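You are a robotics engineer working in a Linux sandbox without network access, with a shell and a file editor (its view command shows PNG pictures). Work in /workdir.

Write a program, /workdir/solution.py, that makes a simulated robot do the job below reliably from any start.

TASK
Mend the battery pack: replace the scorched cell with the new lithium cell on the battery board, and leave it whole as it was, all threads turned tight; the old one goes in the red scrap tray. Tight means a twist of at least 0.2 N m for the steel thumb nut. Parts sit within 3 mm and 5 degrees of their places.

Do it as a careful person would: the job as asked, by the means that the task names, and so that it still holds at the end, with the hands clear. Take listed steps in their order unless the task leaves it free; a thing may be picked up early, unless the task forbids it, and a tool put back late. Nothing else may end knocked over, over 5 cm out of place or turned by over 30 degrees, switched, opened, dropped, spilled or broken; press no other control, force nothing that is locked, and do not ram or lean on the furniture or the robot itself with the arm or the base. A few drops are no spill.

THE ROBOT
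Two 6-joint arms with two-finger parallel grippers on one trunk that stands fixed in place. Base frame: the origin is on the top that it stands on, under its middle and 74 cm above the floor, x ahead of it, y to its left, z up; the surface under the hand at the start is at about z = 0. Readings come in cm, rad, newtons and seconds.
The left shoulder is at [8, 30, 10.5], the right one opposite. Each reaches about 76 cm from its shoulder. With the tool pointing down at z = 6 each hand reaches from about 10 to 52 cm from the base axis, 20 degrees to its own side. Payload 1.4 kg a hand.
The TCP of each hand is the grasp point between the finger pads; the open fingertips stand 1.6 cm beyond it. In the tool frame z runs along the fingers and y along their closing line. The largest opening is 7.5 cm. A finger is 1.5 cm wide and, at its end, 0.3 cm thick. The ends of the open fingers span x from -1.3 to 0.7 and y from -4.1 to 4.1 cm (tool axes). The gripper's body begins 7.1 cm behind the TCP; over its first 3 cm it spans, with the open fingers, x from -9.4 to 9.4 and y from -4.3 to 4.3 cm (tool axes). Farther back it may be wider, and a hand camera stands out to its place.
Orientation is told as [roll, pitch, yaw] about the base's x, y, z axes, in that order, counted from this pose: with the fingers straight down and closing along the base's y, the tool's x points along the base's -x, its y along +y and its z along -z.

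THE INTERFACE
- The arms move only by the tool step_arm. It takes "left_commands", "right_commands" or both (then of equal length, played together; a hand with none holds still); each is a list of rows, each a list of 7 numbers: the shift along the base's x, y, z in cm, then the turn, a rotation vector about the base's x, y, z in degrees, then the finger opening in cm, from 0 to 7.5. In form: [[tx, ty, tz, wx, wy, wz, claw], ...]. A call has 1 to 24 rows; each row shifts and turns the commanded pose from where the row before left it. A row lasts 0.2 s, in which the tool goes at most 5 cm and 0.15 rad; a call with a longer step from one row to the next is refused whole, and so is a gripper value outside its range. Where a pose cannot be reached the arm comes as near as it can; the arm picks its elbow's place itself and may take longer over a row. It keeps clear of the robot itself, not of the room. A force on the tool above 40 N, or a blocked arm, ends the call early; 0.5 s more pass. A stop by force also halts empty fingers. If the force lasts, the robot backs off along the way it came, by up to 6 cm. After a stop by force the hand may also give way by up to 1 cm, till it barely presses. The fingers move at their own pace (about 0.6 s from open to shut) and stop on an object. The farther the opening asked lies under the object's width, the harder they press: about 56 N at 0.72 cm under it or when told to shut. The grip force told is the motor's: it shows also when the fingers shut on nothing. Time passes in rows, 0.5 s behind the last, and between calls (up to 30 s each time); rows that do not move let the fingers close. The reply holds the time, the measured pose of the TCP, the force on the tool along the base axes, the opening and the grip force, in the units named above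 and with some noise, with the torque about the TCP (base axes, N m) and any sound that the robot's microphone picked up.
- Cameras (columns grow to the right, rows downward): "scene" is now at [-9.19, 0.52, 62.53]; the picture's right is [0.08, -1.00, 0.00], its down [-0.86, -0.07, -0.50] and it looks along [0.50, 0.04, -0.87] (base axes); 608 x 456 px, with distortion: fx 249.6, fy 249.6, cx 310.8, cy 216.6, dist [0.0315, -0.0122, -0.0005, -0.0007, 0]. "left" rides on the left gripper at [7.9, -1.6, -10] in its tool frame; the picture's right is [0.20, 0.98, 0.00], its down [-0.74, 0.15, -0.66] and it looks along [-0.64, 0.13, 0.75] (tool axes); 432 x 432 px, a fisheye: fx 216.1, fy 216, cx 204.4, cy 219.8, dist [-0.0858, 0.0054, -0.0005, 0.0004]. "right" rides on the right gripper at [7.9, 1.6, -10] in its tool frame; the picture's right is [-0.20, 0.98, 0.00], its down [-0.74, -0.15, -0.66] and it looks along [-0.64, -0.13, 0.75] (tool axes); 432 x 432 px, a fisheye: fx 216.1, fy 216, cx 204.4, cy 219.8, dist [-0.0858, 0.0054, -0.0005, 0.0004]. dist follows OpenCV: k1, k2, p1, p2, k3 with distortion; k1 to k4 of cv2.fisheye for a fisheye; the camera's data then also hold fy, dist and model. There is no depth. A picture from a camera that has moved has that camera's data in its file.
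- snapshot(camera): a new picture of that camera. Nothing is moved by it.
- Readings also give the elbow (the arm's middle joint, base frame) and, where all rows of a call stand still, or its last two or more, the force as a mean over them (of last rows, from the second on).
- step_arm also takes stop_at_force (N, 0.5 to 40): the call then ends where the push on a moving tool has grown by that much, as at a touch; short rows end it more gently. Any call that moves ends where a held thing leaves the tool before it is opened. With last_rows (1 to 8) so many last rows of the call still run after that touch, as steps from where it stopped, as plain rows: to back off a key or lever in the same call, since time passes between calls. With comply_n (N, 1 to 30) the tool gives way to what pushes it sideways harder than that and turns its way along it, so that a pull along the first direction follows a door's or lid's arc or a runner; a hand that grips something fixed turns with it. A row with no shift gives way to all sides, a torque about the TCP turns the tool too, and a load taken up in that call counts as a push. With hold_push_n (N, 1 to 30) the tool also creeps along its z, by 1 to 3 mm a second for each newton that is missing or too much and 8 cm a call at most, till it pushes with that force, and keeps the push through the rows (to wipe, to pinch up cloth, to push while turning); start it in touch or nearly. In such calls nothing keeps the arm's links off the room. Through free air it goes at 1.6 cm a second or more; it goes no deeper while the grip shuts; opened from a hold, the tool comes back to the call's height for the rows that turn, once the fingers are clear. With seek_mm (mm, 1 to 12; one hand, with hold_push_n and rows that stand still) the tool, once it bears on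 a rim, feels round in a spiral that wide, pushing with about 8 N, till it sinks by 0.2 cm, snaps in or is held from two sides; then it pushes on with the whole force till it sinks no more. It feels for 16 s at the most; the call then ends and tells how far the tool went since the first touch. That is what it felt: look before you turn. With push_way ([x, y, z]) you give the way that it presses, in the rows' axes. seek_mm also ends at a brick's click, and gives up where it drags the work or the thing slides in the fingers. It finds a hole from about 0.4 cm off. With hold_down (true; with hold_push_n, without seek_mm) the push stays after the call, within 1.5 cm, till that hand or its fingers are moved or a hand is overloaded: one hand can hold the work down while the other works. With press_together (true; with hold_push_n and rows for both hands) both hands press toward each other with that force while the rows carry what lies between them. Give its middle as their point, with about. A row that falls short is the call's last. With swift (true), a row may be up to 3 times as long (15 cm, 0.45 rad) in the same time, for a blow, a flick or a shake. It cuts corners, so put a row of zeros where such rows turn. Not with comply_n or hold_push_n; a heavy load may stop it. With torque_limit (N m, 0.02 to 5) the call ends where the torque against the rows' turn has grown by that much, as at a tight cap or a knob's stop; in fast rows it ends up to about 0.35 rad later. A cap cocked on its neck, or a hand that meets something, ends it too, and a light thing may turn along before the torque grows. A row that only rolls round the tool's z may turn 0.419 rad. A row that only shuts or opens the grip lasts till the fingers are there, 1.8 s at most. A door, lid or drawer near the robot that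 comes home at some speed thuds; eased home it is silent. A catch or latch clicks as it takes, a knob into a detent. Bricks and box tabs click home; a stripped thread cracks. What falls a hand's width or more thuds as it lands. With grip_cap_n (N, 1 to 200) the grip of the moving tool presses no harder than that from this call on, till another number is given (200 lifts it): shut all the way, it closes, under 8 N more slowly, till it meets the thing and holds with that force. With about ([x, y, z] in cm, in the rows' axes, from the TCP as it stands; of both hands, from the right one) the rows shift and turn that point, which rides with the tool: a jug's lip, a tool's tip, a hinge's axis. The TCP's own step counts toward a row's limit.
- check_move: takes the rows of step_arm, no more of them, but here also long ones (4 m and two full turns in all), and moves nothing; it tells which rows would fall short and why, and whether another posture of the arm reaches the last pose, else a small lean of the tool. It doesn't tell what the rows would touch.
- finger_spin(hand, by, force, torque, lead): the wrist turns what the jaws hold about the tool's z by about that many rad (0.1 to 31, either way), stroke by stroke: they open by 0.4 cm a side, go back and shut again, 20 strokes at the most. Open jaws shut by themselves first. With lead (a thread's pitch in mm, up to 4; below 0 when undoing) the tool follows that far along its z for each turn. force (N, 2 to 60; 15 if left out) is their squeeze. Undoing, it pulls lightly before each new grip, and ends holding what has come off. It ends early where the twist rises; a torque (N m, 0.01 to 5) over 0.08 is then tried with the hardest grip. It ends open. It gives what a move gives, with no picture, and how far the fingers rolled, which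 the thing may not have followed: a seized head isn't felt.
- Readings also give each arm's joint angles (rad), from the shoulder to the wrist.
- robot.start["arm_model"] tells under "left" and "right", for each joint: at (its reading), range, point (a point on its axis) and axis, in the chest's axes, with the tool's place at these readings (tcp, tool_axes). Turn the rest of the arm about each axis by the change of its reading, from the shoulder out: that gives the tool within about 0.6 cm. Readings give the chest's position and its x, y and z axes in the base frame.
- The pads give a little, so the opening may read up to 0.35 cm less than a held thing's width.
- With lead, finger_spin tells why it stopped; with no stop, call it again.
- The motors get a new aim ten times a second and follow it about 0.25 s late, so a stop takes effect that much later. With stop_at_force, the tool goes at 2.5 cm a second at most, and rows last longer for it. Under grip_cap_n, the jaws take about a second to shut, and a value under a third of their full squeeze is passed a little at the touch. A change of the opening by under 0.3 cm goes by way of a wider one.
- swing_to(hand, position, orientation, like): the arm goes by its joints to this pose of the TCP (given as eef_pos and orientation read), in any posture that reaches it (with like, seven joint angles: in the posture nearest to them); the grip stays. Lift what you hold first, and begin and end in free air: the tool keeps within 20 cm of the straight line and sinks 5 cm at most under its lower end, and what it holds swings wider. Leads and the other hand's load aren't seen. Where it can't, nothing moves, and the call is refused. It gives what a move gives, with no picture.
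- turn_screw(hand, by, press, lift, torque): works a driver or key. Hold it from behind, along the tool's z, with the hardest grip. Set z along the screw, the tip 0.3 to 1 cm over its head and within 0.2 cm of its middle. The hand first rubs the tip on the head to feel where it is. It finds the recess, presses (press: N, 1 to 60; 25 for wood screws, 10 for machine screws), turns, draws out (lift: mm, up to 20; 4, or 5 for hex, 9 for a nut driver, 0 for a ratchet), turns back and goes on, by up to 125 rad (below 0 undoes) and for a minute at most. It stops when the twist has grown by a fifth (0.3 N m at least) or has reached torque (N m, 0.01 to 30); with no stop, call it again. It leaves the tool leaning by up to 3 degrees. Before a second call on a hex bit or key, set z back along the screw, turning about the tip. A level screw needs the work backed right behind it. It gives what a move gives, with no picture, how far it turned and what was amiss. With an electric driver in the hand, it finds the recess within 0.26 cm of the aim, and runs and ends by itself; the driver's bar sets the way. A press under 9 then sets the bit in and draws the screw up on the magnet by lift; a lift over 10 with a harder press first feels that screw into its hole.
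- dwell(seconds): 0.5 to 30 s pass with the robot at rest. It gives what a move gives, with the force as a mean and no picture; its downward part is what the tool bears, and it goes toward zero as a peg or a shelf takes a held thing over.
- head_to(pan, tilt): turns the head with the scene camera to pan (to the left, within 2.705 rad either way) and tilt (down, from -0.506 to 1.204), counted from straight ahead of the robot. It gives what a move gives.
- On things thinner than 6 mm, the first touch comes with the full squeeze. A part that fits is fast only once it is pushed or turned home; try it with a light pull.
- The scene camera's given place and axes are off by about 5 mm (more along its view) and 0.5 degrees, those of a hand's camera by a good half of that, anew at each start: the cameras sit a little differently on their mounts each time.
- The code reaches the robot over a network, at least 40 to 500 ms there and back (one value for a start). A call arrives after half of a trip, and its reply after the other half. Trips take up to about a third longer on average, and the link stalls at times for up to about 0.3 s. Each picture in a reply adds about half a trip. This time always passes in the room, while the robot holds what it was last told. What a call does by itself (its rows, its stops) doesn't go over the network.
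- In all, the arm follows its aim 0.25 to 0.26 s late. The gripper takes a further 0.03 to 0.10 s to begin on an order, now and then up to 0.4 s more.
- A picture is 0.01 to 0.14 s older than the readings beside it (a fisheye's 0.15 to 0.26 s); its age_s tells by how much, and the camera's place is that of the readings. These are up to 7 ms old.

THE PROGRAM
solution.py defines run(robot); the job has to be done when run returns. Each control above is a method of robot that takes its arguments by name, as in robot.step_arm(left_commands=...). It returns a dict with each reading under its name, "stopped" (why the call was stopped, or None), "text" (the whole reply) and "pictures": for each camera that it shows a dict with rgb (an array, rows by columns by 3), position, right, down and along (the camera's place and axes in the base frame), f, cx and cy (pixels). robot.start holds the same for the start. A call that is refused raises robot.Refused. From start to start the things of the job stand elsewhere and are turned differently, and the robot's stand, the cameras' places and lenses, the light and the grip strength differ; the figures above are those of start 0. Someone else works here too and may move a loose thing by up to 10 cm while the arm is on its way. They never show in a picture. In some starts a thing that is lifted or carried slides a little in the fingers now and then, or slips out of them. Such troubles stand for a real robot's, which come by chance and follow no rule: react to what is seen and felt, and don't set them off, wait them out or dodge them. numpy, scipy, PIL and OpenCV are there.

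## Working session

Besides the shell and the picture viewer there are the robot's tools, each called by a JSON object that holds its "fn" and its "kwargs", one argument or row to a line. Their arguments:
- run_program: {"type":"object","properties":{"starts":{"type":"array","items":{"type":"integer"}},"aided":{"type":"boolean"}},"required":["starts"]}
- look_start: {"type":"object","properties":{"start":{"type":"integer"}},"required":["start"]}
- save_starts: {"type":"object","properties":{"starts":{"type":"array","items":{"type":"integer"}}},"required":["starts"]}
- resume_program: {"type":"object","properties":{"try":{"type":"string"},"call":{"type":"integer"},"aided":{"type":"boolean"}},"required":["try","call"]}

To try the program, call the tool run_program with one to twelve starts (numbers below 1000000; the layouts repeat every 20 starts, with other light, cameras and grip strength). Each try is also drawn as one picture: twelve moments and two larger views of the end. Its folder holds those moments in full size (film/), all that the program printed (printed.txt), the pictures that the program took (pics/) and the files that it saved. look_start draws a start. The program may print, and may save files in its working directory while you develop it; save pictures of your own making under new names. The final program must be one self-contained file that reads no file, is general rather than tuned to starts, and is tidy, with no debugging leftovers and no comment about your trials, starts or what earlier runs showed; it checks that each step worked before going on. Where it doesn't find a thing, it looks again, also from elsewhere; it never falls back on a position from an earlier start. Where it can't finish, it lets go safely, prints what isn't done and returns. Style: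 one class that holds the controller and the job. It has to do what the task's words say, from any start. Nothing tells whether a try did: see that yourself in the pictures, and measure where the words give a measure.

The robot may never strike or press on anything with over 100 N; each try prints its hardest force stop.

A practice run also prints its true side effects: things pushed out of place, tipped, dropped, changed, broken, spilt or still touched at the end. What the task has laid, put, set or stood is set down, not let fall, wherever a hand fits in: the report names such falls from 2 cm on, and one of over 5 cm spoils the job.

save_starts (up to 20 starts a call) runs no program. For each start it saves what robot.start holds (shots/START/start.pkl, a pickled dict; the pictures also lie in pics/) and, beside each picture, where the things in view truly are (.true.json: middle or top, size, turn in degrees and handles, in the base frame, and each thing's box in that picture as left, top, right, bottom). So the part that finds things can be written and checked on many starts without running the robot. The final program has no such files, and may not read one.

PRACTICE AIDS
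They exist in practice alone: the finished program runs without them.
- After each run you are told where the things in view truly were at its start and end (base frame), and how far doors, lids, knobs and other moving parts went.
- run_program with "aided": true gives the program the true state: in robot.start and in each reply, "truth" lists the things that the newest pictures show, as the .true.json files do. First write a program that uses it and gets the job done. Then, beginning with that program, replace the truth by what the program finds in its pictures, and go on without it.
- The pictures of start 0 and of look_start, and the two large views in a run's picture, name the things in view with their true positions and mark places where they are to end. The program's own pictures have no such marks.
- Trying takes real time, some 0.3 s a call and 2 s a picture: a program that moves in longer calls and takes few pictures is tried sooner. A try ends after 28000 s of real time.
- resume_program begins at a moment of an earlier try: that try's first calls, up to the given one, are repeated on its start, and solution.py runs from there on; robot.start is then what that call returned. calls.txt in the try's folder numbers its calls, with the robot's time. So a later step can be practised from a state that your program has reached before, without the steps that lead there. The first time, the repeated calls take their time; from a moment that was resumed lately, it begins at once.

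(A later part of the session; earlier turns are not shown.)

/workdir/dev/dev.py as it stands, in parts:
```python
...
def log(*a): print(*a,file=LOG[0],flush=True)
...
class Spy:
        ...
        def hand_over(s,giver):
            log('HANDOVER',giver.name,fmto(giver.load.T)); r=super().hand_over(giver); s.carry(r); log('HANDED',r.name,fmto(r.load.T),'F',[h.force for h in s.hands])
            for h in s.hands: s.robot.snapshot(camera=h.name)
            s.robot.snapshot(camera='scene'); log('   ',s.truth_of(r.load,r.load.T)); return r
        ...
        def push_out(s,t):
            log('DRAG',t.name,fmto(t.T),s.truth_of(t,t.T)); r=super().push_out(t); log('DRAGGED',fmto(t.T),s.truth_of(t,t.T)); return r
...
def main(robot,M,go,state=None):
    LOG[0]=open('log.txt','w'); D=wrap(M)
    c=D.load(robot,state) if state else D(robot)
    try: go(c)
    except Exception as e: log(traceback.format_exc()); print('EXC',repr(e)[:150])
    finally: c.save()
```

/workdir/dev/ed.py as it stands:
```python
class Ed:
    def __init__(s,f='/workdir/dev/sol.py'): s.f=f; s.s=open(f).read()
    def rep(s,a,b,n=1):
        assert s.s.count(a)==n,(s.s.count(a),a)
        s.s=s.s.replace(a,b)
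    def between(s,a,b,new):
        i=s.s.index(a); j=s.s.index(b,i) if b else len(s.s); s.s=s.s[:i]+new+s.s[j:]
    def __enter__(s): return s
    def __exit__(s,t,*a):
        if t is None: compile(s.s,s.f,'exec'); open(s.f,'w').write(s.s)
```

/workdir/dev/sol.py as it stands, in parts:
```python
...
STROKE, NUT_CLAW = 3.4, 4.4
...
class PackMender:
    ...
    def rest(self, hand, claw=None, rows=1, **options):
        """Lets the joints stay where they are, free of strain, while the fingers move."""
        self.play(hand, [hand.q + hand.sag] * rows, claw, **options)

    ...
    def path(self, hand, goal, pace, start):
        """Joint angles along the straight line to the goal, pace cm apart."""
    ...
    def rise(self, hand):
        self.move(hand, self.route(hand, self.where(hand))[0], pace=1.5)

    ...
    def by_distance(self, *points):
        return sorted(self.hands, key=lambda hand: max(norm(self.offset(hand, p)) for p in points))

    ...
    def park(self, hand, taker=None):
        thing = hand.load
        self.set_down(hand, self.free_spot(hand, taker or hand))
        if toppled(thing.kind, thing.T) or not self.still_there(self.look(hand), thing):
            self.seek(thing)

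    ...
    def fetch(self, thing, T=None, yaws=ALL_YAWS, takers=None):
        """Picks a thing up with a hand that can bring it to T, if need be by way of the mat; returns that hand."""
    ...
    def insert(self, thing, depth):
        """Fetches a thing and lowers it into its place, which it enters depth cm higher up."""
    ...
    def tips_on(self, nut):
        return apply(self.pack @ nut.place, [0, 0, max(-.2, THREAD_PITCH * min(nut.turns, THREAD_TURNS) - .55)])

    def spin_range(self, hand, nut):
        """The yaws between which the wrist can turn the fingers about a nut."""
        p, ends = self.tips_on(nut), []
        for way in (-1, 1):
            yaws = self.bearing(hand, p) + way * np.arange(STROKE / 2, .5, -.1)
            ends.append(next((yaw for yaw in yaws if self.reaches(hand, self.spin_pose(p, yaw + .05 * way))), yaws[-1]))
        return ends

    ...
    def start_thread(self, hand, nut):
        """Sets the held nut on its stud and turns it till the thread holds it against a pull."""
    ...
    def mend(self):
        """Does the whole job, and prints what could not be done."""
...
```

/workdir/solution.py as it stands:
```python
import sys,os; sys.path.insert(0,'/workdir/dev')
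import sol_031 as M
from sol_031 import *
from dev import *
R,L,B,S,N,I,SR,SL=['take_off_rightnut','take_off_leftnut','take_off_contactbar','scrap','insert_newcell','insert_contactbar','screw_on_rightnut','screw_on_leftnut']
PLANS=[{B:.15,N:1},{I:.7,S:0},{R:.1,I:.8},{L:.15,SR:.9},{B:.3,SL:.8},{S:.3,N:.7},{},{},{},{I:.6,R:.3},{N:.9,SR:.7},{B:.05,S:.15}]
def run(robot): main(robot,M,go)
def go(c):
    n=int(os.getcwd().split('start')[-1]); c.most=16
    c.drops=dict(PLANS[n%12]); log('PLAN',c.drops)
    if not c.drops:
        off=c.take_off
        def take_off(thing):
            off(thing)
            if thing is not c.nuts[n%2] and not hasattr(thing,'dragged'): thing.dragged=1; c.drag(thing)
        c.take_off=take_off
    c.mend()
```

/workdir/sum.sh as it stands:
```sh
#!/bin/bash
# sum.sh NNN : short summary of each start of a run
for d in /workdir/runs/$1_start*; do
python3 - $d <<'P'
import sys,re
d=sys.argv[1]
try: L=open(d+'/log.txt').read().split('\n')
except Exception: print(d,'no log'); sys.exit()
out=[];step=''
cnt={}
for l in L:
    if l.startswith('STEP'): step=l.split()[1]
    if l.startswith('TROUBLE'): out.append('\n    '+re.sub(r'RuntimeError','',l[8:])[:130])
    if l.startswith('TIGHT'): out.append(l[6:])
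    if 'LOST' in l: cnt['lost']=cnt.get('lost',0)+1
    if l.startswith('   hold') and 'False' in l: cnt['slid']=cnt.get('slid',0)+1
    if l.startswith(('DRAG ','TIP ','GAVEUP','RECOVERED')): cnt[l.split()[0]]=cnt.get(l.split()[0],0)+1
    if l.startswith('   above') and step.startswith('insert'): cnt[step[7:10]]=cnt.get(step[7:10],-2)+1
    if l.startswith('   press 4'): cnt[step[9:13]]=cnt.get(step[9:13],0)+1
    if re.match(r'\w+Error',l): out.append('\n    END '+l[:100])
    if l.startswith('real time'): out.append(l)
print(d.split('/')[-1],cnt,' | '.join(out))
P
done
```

```bash
cd /workdir; sed -n 1440,1900p dev/sol.py
```

```text
    def grasps(self, thing, leans, skews=(0,)):
        """Groups of grasps of a thing, the better ones first."""
        groups = [[self.grasp_at(thing.kind, thing.T, yaw + askew, lean) for yaw in self.yaws(thing)]
                  for askew, lean in product(skews, leans)]
        return groups if thing.kind.round else [[one] for group in groups for one in group]

    def cramped_grasps(self, cell, grasps):
        """Groups of grasps of a lying cell, made from these: all along it, and with the tool leant aside."""
        p, axis, groups = cell.T[:3, 3], cell.T[:3, 2], []
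        for sides in ((0,), (-.2, .2), (-.35, .35)):
            rolls = [nudge([*along * axis, *side * axis], p) for along, side in product((0, -1.6, -3.2, 1), sides)]
            tools, ups = map(np.array, zip(*[(roll @ grasp, roll[:3, 2]) for roll, grasp in product(rolls, grasps)]))
            tips = spread_over(tools, lattice([-1, .6], [-1.8, 1.8], [FINGER_TIP])).reshape(-1, 3)
            floor = self.floor(tips, cell)
            rises = ((floor + .15 - tips[:, 2]) * (floor < p[2] + .3)).reshape(-1, 4).max(1).clip(0)
            groups.append([shift(*rise * up) @ tool for tool, up, rise in zip(tools, ups, rises) if rise < .5])
        return groups

    def plan(self, thing, T, yaws, takers):
        """A hand, a grasp and an opening with which one of the takers can bring a thing to T, or None."""
        claw = 2 * thing.kind.half[0] + WIDE
        if abs(T[2, 2] - thing.T[2, 2]) < .01:
            for hand, group in product(takers, self.grasps(thing, thing.kind.leans)):
                grasp = self.choose(hand, group, claw, thing, room=.1)
                ends = [] if grasp is None else self.placings(thing.kind, inv(grasp) @ thing.T, T, yaws)
                if self.choose(hand, ends, claw, thing) is not None:
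                    return hand, grasp, claw
        return None

    def plan_any(self, thing, room):
        """A hand, a grasp and an opening for just lifting a thing, with this room for the fingertips, or None."""
        kind, lying = thing.kind, lies(thing.kind, thing.T)
        groups = self.grasps(thing, kind.leans + SPARE_LEANS, (0, -.4, .4) if lying else (0,))
        cramped = self.cramped_grasps(thing, sum(groups, [])) if lying and kind is CELL else []
        if toppled(kind, thing.T):
            groups.insert(0, self.rightings(kind, thing.T))
        hands = sorted(self.by_distance(thing.T[:3, 3]), key=lambda hand: not self.handy(hand, thing, thing.T))
        for extra, some in ((WIDE, groups), (NARROW, groups), *[(NARROW, [group]) for group in cramped]):
            for hand, group in product(hands, some):
                grasp = self.choose(hand, group, 2 * kind.half[0] + extra, thing, room=room)
                if grasp is not None:
                    return hand, grasp, 2 * kind.half[0] + extra
        return None

    def fetch(self, thing, T=None, yaws=ALL_YAWS, takers=None):
        """Picks a thing up with a hand that can bring it to T, if need be by way of the mat; returns that hand."""
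        self.empty_hands()
        pushes = 0
        for _ in range(10):
            if thing.T is None:
                self.seek(thing)
            if thing.kind is not CELL and abs(thing.T[2, 2]) < .5:
                self.tip_over(thing)
                continue
            hands = takers or self.by_distance(*[P[:3, 3] for P in (thing.T, T) if P is not None])
            direct = None if T is None else self.plan(thing, T, yaws, hands)
            plan = direct or self.plan_any(thing, .1)
            if plan is None and (pushes > 1 or thing.kind is CELL):    # the fingertips may have to wedge in
                plan = self.plan_any(thing, 0.)
            if plan is None:
                pushes += 1
                self.push_out(thing)
                continue
            hand, grasp, claw = plan
            self.pick(hand, thing, grasp, claw)
            if direct or T is None:
                return hand
            if thing.kind is BAR and thing.T[2, 2] < 0:
                hand = self.hand_over(hand)
            self.park(hand, (takers or self.by_distance(T[:3, 3]))[0])
        raise RuntimeError(f'the {thing.name} is out of reach')

    # ---------------------------------------------------------------- fitting things into the pack

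    def line_up(self, hand, seat, yaw, fine=True):
        """Brings the load to a pose over the pack, going by what the hand's camera sees of both."""
        kind = hand.load.kind
        foot = [0, 0, -kind.half[2]]
        for _ in range(6):
            view = self.look(hand)
            self.check_hold(hand, view)
            slid = gap(hand.grip, hand.first_grip)
            if norm(slid[:3]) > .45 * kind.depth or norm(slid[3:]) > kind.skew:
                raise RuntimeError(f'the {hand.load.name} has slid in the fingers')
            T = self.pack @ seat
            tool = self.placings(kind, hand.grip, T, [yaw])[0]
            off, tilt = apply(T, foot) - apply(hand.load.T, foot), norm(gap(tool, self.where(hand))[3:5])
            if not view.shows_pack:
                self.move(hand, shift(z=1.) @ self.where(hand), pace=.5)
            elif norm(off[:2]) < .5 and -.6 < off[2] < .25 and tilt < .035:
                if fine:
                    self.trim(hand, apply(hand.grip, foot), apply(T, foot), yaw=None if kind.round else yaw_of(tool))
                return
            else:
                if off[2] > -.8:
                    self.move(hand, shift(z=1.) @ tool, pace=.5)
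                self.move(hand, tool, pace=.6, still=3)
        raise RuntimeError(f'the {hand.load.name} cannot be lined up with its place')

    def above_place(self, hand):
        """How far the load is above its place."""
        self.carry(hand)
        return hand.load.T[2, 3] - hand.load.place[2, 3]

    def check_seat(self, hand, thing):
        """Looks whether a thing that was let go sits in its place."""
        thing.seat = thing.place
        for _ in range(3):
            if self.sits(self.look(hand), thing):
                return
            self.move(hand, shift(z=2.5) @ self.where(hand), pace=1.)
        thing.seat = thing.T = None
        raise RuntimeError(f'the {thing.name} does not sit in its place')

    def insert(self, thing, depth):
        """Fetches a thing and lowers it into its place, which it enters depth cm higher up."""
        hand = self.fetch(thing, self.pack @ thing.place, ACROSS)
        kind = thing.kind
        tool = self.choose(hand, self.placings(kind, hand.grip, self.pack @ thing.place, ACROSS), 4., thing)
        if tool is None:
            raise RuntimeError(f'the place of the {thing.name} is out of reach')
        if kind is CELL:
            low = shift(z=PASSING) @ tool
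            way = self.way_out(hand, low, thing.T)
            self.travel(hand, shift(*way) @ low)
            self.line_up(hand, shift(*.5 * way @ self.pack[:3, :3]) @ shift(z=PASSING) @ thing.place, yaw_of(tool), False)
            self.move(hand, self.placings(CELL, hand.grip, shift(z=PASSING) @ self.pack @ thing.place, [yaw_of(tool)])[0],
                      pace=.5)
        else:
            self.travel(hand, self.raised(hand, tool))
        for x, y in AROUND:
            self.line_up(hand, shift(.12 * x, .12 * y, depth + .4) @ thing.place, yaw_of(tool))
            start = self.where(hand)
            self.move(hand, shift(z=-1.1) @ start, pace=.2, still=3, push=0)
            if self.above_place(hand) < depth - .3:
                self.move(hand, shift(z=-.3 - self.above_place(hand)) @ self.where(hand), pace=.25, push=0)
                self.press(hand, 6)
                if self.above_place(hand) < .25:
                    self.let_go(hand, self.pack @ thing.place)
                    return self.check_seat(hand, thing)
            self.move(hand, shift(z=1.) @ start, pace=.4, still=0)
        raise RuntimeError(f'the {thing.name} does not go into its place')

    # ---------------------------------------------------------------- the nuts

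    def spin_pose(self, p, yaw, pivot=TIP):
        return tool_pose(p, yaw, SPIN_LEAN) @ shift(*-pivot)

    def tips_on(self, nut):
        return apply(self.pack @ nut.place, [0, 0, max(-.2, THREAD_PITCH * min(nut.turns, THREAD_TURNS) - .55)])

    def spin_range(self, hand, nut):
        """The yaws between which the wrist can turn the fingers about a nut."""
        p, ends = self.tips_on(nut), []
        for way in (-1, 1):
            yaws = self.bearing(hand, p) + way * np.arange(STROKE / 2, .5, -.1)
            ends.append(next((yaw for yaw in yaws if self.reaches(hand, self.spin_pose(p, yaw + .05 * way))), yaws[-1]))
        return ends

    def yaw(self, hand, near):
        return near + wrapped(yaw_of(self.where(hand)) - near)

    def sweep(self, hand, p, start, end, pivot=TIP, drift=(0, 0, 0), pace=.145, **options):
        """Turns the fingers about the upright through p, with shoulder and elbow at rest."""
        path, q, z = [], hand.q, apply(self.where(hand), pivot)[2]
        n = int(np.ceil(abs(end - start) / pace + .5))
        for s in (np.arange(n) + .5) / (n - .5):
            goal = self.spin_pose([*p[:2], z] + s * np.array(drift), start + s * (end - start), pivot)
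            q = self.solve(hand, goal, q, wrist=True)
            path.append(q)
        return self.follow(hand, path, **options)

    def surround(self, hand, nut, yaw):
        """Brings the open fingers to both sides of a nut on its stud."""
        for _ in range(5):
            if not self.look(hand).shows_pack:
                self.move(hand, shift(z=1.8) @ self.where(hand), pace=1.)
                continue
            tips = self.tips_on(nut)
            goal, off = self.spin_pose(tips, yaw), tips - apply(self.where(hand), TIP)
            if norm(off[:2]) < .7 and abs(off[2]) < .6 and norm(gap(goal, self.where(hand))[3:5]) < .035:
                left = self.trim(hand, TIP, tips, .07, 4)
                if norm(left[:2]) < .3 and abs(left[2]) < .3:
                    return
            if off[2] > -1.:
                self.move(hand, shift(z=1.8) @ self.where(hand), pace=1.)
            if norm(off[:2]) > .4:
                self.move(hand, shift(z=1.8) @ goal)
            self.move(hand, goal, pace=.6, still=3)
        raise RuntimeError(f'the fingers do not settle around the {nut.name}')

    def grip_nut(self, hand, nut, yaw, force):
        """Lets go, winds the wrist back to yaw and grips the nut anew."""
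        for _ in range(3):
            if hand.claw < NUT_CLAW:
                self.rest(hand, NUT_CLAW)
                self.sweep(hand, self.tips_on(nut), self.yaw(hand, self.bearing(hand, nut.T[:3, 3])), yaw, still=2)
            self.surround(hand, nut, yaw)
            if self.shut(hand, 2 * NUT.half[0], force):
                return
        if hand.width < 1:
            nut.seat = nut.T = None
        raise RuntimeError(f'the {nut.name} cannot be gripped')

    def stroke(self, hand, nut, end, push=0, still=0, **options):
        """Turns the gripped nut, eases the pack back toward its place and counts the turns."""
        tool, p = self.where(hand), nut.T[:3, 3]
        pivot = apply(inv(tool), [*p[:2], apply(tool, TIP)[2]]) * [1, 0, 1]
        drift = np.clip(.7 * (apply(self.pack_place, nut.place[:3, 3]) - p), -.6, .6) * [1, 1, 0]
        drift *= nut.turns < THREAD_TURNS - .35
        start = self.yaw(hand, self.bearing(hand, p))
        done = self.sweep(hand, apply(tool, pivot), start, end, pivot, drift * abs(end - start) / STROKE,
                          still=still, push=push, **options)
        self.set_turns(nut, nut.turns + (self.yaw(hand, self.bearing(hand, p)) - start) / (2 * np.pi))
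        return done

    def set_turns(self, nut, turns):
        nut.turns = turns
        nut.seat = shift(z=THREAD_PITCH * np.clip(turns, 0, THREAD_TURNS)) @ nut.place
        nut.T = self.pack @ nut.seat

    def unscrew(self, nut):
        """Turns a nut off its stud and lifts it. The fingers let go only while the thread still holds it."""
        hand = self.by_distance(self.tips_on(nut))[0]
        low, high = self.spin_range(hand, nut)
        self.travel(hand, shift(z=2) @ self.spin_pose(self.tips_on(nut), low), claw=NUT_CLAW)
        last_grip = THREAD_TURNS - .25
        while nut.turns < THREAD_TURNS + 3:
            last = nut.turns > last_grip - .1
            self.grip_nut(hand, nut, low, 200 if nut.turns < .3 else 25)
            if not self.stroke(hand, nut, high if last else min(high, low + (last_grip - nut.turns) * 2 * np.pi)):
                raise RuntimeError(f'the {nut.name} does not turn')
            if last:
                self.rest(hand, rows=2)
                if self.lift(hand, nut):
                    return hand
        raise RuntimeError(f'the {nut.name} does not come off')

    def start_thread(self, hand, nut):
        """Sets the held nut on its stud and turns it till the thread holds it against a pull."""
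        low, high = self.spin_range(hand, nut)
        over = shift(z=STUD_TOP - BAR_TOP + .35) @ nut.place
        self.travel(hand, self.raised(hand, self.placings(NUT, hand.grip, self.pack @ over, [high])[0]))
        for x, y in AROUND[:4]:
            self.line_up(hand, shift(.12 * x, .12 * y) @ over, high)
            self.move(hand, shift(z=-.7) @ self.where(hand), pace=.2, push=0)
            self.press(hand, 4)
            self.set_turns(nut, THREAD_TURNS)
            self.stroke(hand, nut, low, push=4)
            self.rest(hand, rows=2)
            if self.press(hand, -6) < .6 or hand.force[2] < -5:
                self.rest(hand, rows=2)
                hand.load = None
                return
            nut.seat = None
            self.travel(hand, self.raised(hand, self.placings(NUT, hand.grip, self.pack @ over, [high])[0]))
        raise RuntimeError(f'the thread does not take the {nut.name}')

    def screw_on(self, nut):
        """Runs a nut down its stud and turns it tight."""
        hand = self.by_distance(self.tips_on(nut))[0]
        low, high = self.spin_range(hand, nut)
        if nut.seat is None:
            self.start_thread(self.fetch(nut, self.pack @ nut.place, [(low + high) / 2], [hand]), nut)
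        else:
            self.travel(hand, shift(z=2) @ self.spin_pose(self.tips_on(nut), high), claw=NUT_CLAW)
        for _ in range(20):
            self.grip_nut(hand, nut, high, 25)
            near = nut.turns < 1
            runs = self.stroke(hand, nut, low, push=6 * near, pace=.08 if near else .145, torque_limit=.15)
            snug = not runs or self.twist(hand) > .16
            self.rest(hand)
            if snug and nut.turns < 1 and self.tighten(hand, nut, (low + high) / 2 + .3):
                self.set_turns(nut, 0)
                return self.rise(hand)
        raise RuntimeError(f'the {nut.name} does not get tight')

    def twist(self, hand):
        return -hand.moment @ hand.command[:3, 2]

    def tighten(self, hand, nut, yaw):
        """Bears down on a nut and turns it in small steps; returns whether it came to the twist of a tight one."""
        self.grip_nut(hand, nut, yaw, 200)
        self.press(hand, HOLD_DOWN)
        for end in self.yaw(hand, yaw) - .05 * np.arange(1, 17):
            self.stroke(hand, nut, end, push=HOLD_DOWN, still=3)
            twist = self.twist(hand)
            if twist > TWIST:
                break
        self.stroke(hand, nut, end + .015, still=1)
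        self.play(hand, [hand.aim], NUT_CLAW)
        return twist > TWIST

    # ---------------------------------------------------------------- the job

    def find_board(self):
        """Looks for the board with the scene camera, if need be with the head turned."""
        for head in (None, (0., 1.05), (.3, 1.), (-.3, 1.), (0., .85), (0., 1.2)):
            if head:
                self.robot.head_to(pan=head[0], tilt=head[1])
            self.board = self.board_in(self.robot.snapshot(camera='scene')['pictures']['scene'])
            if self.board is not None:
                return
        raise RuntimeError('the board is not to be seen')

    def warm_up(self):
        """Finds the board and the loose things on it, and lets each hand learn where it is."""
        if self.board is None:
            self.find_board()
        view = self.scene_view()
        for thing in (self.tray, self.new):
            thing.T = self.spot(view, thing)
        for hand in self.hands:
            for x, y in ((-2, 14), (-4, 18), (0, 10)):
                p = np.array([x, y * hand.side, 16.])
                self.travel(hand, tool_pose(p, self.bearing(hand, p) / 2, .2), claw=7.5)
                if self.calibrate(hand):
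                    break
            else:
                raise RuntimeError(f'the {hand.name} camera does not make out the board')
        self.pack_place = self.pack
        for thing in (self.new, self.tray):
            if thing.T is None:
                self.seek(thing)

    def in_tray(self):
        """The pose of the scorched cell in the middle of the tray, upright or on its side as it is now."""
        rest = tilted(-np.sign(self.old.T[2, 0]) * np.pi / 2 * lies(CELL, self.old.T))
        return shift(*self.tray.T[:2, 3], TRAY_FLOOR + height(CELL, rest)) @ rest

    def scrapped(self):
        return (abs(apply(inv(self.tray.T), self.old.T[:3, 3])) < [3.5, 5, 2.6]).all()

    def scrap(self):
        """Sets the scorched cell down in the tray."""
        cell = self.old
        self.empty_hands()
        for thing in (self.tray, cell):
            if thing.T is None:
                self.seek(thing)
        if self.scrapped():
            return
        hand = self.fetch(cell, self.in_tray())
        for _ in range(4):
            planned = self.tray.T
            tool = self.choose(hand, self.placings(CELL, hand.grip, self.in_tray(), ALL_YAWS), 4., cell)
            if tool is None:
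                raise RuntimeError('the tray is out of reach')
            self.travel(hand, shift(z=4.5) @ tool)
            view = self.look(hand)
            self.check_hold(hand, view)
            seen = self.spot(view, self.tray)
            if seen is not None:
                self.tray.T = seen
            elif not self.still_there(view, self.tray):
                self.seek(self.tray)
            if norm(gap(self.tray.T, planned)[:3]) < 1.:
                self.set_down(hand, tool @ hand.grip)
                if not self.still_there(self.look(hand), cell):
                    self.seek(cell)
                if self.scrapped():
                    return
                raise RuntimeError('the scorched cell is not in the tray')
        raise RuntimeError('the tray does not stay in one place')

    def take_off(self, thing):
        """Takes a nut or the bar off the pack and lays it on the mat."""
        self.empty_hands()
        if thing.T is None:
            self.seek(thing)
        if thing.T[2, 3] > 5:
            self.park(self.unscrew(thing) if thing.kind is NUT and thing.seat is not None else self.fetch(thing))

    def back_off(self):
        """Opens the fingers that carry nothing and takes the hands away."""
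        for hand in self.hands:
            if hand.load is None and hand.claw < 1:
                self.rest(hand)
                self.rest(hand, min(7.5, hand.width + 1.6))
            if hand.away:
                self.rise(hand)
        self.make_way(None)

    def attempt(self, step, *things):
        """Does a step, and begins it anew after a trouble. Returns the last trouble if it never worked."""
        trouble = None
        for _ in range(8):
            try:
                if trouble and self.board is not None:
                    self.back_off()
                    self.find_pack()
                return step(*things)
            except (RuntimeError, ValueError, self.robot.Refused) as error:
                trouble = error
        return trouble

    def withdraw(self):
        """Sets down what the hands still hold and takes them away."""
        self.empty_hands()
        self.back_off()

    def mend(self):
        """Does the whole job, and prints what could not be done."""
        steps = [('find the things', self.warm_up), ('find the scorched cell', self.find_scorched),
                 *[(f'take off the {thing.name}', self.take_off, thing) for thing in (*self.nuts, self.bar)],
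                 ('put the scorched cell in the tray', self.scrap),
                 ('put in the new cell', self.insert, self.new, SLOT_RIM - SLOT_FLOOR),
                 ('put back the contact bar', self.insert, self.bar, STUD_TOP - POST_TOP),
                 *[(f'screw on the {nut.name}', self.screw_on, nut) for nut in self.nuts]]
        while steps:
            what, *step = steps.pop(0)
            trouble = self.attempt(*step)
            if trouble:
                print(f'Not done: {what} ({trouble}).')
                break
        for what, *_ in steps:
            print(f'Not done: {what}.')
        trouble = self.attempt(self.withdraw)
        if trouble:
            print(f'Not done: take the hands away ({trouble}).')


def run(robot):
    PackMender(robot).mend()
```

```bash
cd /workdir; ./sum.sh 029 | grep -o "^029_start[0-9]*\|real time.*" | paste - - ; grep "^STEP" runs/029_start100/log.txt; ./sum.sh 031 | grep -o "real time.*"; sed -n 1,30p dev/e32.py
```

```text
029_start100	real time 3337 cpu 42 sim 1359.4
029_start101	real time 2903 cpu 31 sim 1195.8
029_start102	real time 3275 cpu 30 sim 1338.3
029_start103	real time 3056 cpu 72 sim 1191.6
029_start104	real time 3277 cpu 64 sim 1360.7
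029_start105	real time 3303 cpu 35 sim 1403.1
029_start106	real time 3718 cpu 143 sim 1853.0
029_start107	real time 3166 cpu 38 sim 1278.7
029_start108	real time 2895 cpu 32 sim 1181.1
029_start109	real time 3024 cpu 37 sim 1223.8
029_start110	real time 3451 cpu 65 sim 1398.8
029_start111	real time 3109 cpu 152 sim 1471.5
STEP warm_up # 0 t 0.0
STEP find_scorched # 9 t 12.2
STEP take_off_rightnut # 11 t 15.4
STEP take_off_leftnut # 133 t 242.3
STEP take_off_contactbar # 257 t 469.8
STEP scrap # 282 t 501.7
STEP insert_newcell # 307 t 532.7
STEP insert_newcell # 314 t 542.6
STEP insert_contactbar # 371 t 622.7
STEP screw_on_rightnut # 406 t 669.2
STEP screw_on_rightnut # 426 t 698.1
STEP screw_on_leftnut # 633 t 1077.5
STEP withdraw # 785 t 1355.4
real time 993 cpu 49 sim 435.2
real time 2381 cpu 189 sim 1666.2
real time 1262 cpu 53 sim 531.7
real time 572 cpu 46 sim 228.7
real time 2376 cpu 177 sim 1740.3
real time 2054 cpu 44 sim 1263.7
real time 27 cpu 3 sim 14.7
real time 26 cpu 3 sim 14.6
real time 26 cpu 3 sim 13.9
real time 2432 cpu 120 sim 1615.2
real time 2271 cpu 50 sim 1450.6
real time 1108 cpu 39 sim 505.6
from ed import Ed
with Ed() as e:
    # ground check only for grasps
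    e.rep("clear = not room or (free.min() >= room and heights.min() > -.1)",
          "clear = not room or (free.min() >= room and (hand.load is not None or heights.min() > -.3))")
    # the bar's own size tells its height
    e.rep("""        fits = [self.fit_thing([view], thing, T, [.5, .5, 0, 0, 0, .15], [*np.ceil(size * np.array(reaches)), 1.5])
                for reaches in ((.6, .3), (.25, .25))]
""","""        spread = [.5, .5, .2 * (thing.kind is BAR), 0, 0, .15]    # the bar is long enough to tell its own height
        fits = [self.fit_thing([view], thing, T, spread, [*np.ceil(size * np.array(reaches)), 1.5])
                for reaches in ((.6, .3), (.25, .25))]
""")
    e.rep("fit = self.fit_thing([view], thing, T, [.3, .3, 0, 0, 0, .05], (6, 3, 2, 1.5))",
          "fit = self.fit_thing([view], thing, T, [.3, .3, .1 * (thing.kind is BAR), 0, 0, .05], (6, 3, 2, 1.5))")
    e.rep("""        guesses = [(.4, hint), *self.guesses(views, thing, self.places(thing, p, 2.5), self.rests(thing))]
        if thing.kind.slopes:
            places = self.places(thing, p, 4.)
""","""        places = self.places(thing, p, 4. if thing.kind.slopes else 2.5)
        guesses = [(.4, hint), *self.guesses(views, thing, places, self.rests(thing))]
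        if thing.kind.slopes:
""")
    # a nut may be the other way up
    e.rep("""        rests = [pose(thing.T)] if thing.kind.round else self.rests(thing)
""","""        flips = (0, np.pi) if thing.kind is NUT else (0,)
        rests = [pose(thing.T) @ tilted(flip) for flip in flips] if thing.kind.round else self.rests(thing)
""")
    e.rep("""        kind, askew, planned = thing.kind, self.askew(thing, grasp), thing.T[:3, 3]
""","""        kind, askew, planned = thing.kind, self.askew(thing, grasp), thing.T
""")
    e.rep("""            grasp = shift(*thing.T[:3, 3]) @ spin(askew - self.askew(thing, grasp)) @ shift(*-planned) @ grasp
```

```bash
cd /workdir/dev; cp sol.py sol_032.py; cat > stub_032.py <<'E'
import sys,os; sys.path.insert(0,'/workdir/dev')
import sol_032 as M
from sol_032 import *
from dev import *
R,L,B,S,N,I,SR,SL=['take_off_rightnut','take_off_leftnut','take_off_contactbar','scrap','insert_newcell','insert_contactbar','screw_on_rightnut','screw_on_leftnut']
PLANS=[{B:.15,N:1},{I:.7,S:0},{R:.1,I:.8},{L:.15,SR:.9},{B:.3,R:.5},{S:.3,N:.7},{},{},{},{},{N:.9,L:.4},{B:.05,S:.15}]
def run(robot): main(robot,M,go)
def go(c):
    n=int(os.getcwd().split('start')[-1]); c.most=12
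    c.drops=dict(PLANS[n%12]); log('PLAN',c.drops)
    if not c.drops:
        off=c.take_off
        def take_off(thing):
            off(thing)
            if not hasattr(thing,'dragged'):
                thing.dragged=1
                if thing is c.bar:
                    if n%2: c.push_out(thing)
                    c.park(c.hand_over(c.fetch(c.bar)))
                elif thing is c.nuts[n%2]: c.push_out(thing)
        c.take_off=take_off
    take=c.take
    def timed(reply):
        if reply.get('clock',0)>1150: raise KeyError('time cap')
        return take(reply)
    c.take=timed
    def screw_on(nut):
        hand=c.by_distance(c.tips_on(nut))[0]; low,high=c.spin_range(hand,nut)
        if nut.seat is None:
            c.start_thread(c.fetch(nut,c.pack@nut.place,[(low+high)/2],[hand]),nut); c.rest(hand,NUT_CLAW); c.rise(hand)
    c.screw_on=screw_on
    c.mend()
E
cp stub_032.py ../solution.py; cd ..; python3 -c "
import sys; sys.path.insert(0,'dev'); import solution"
```

```text
(no output)
```

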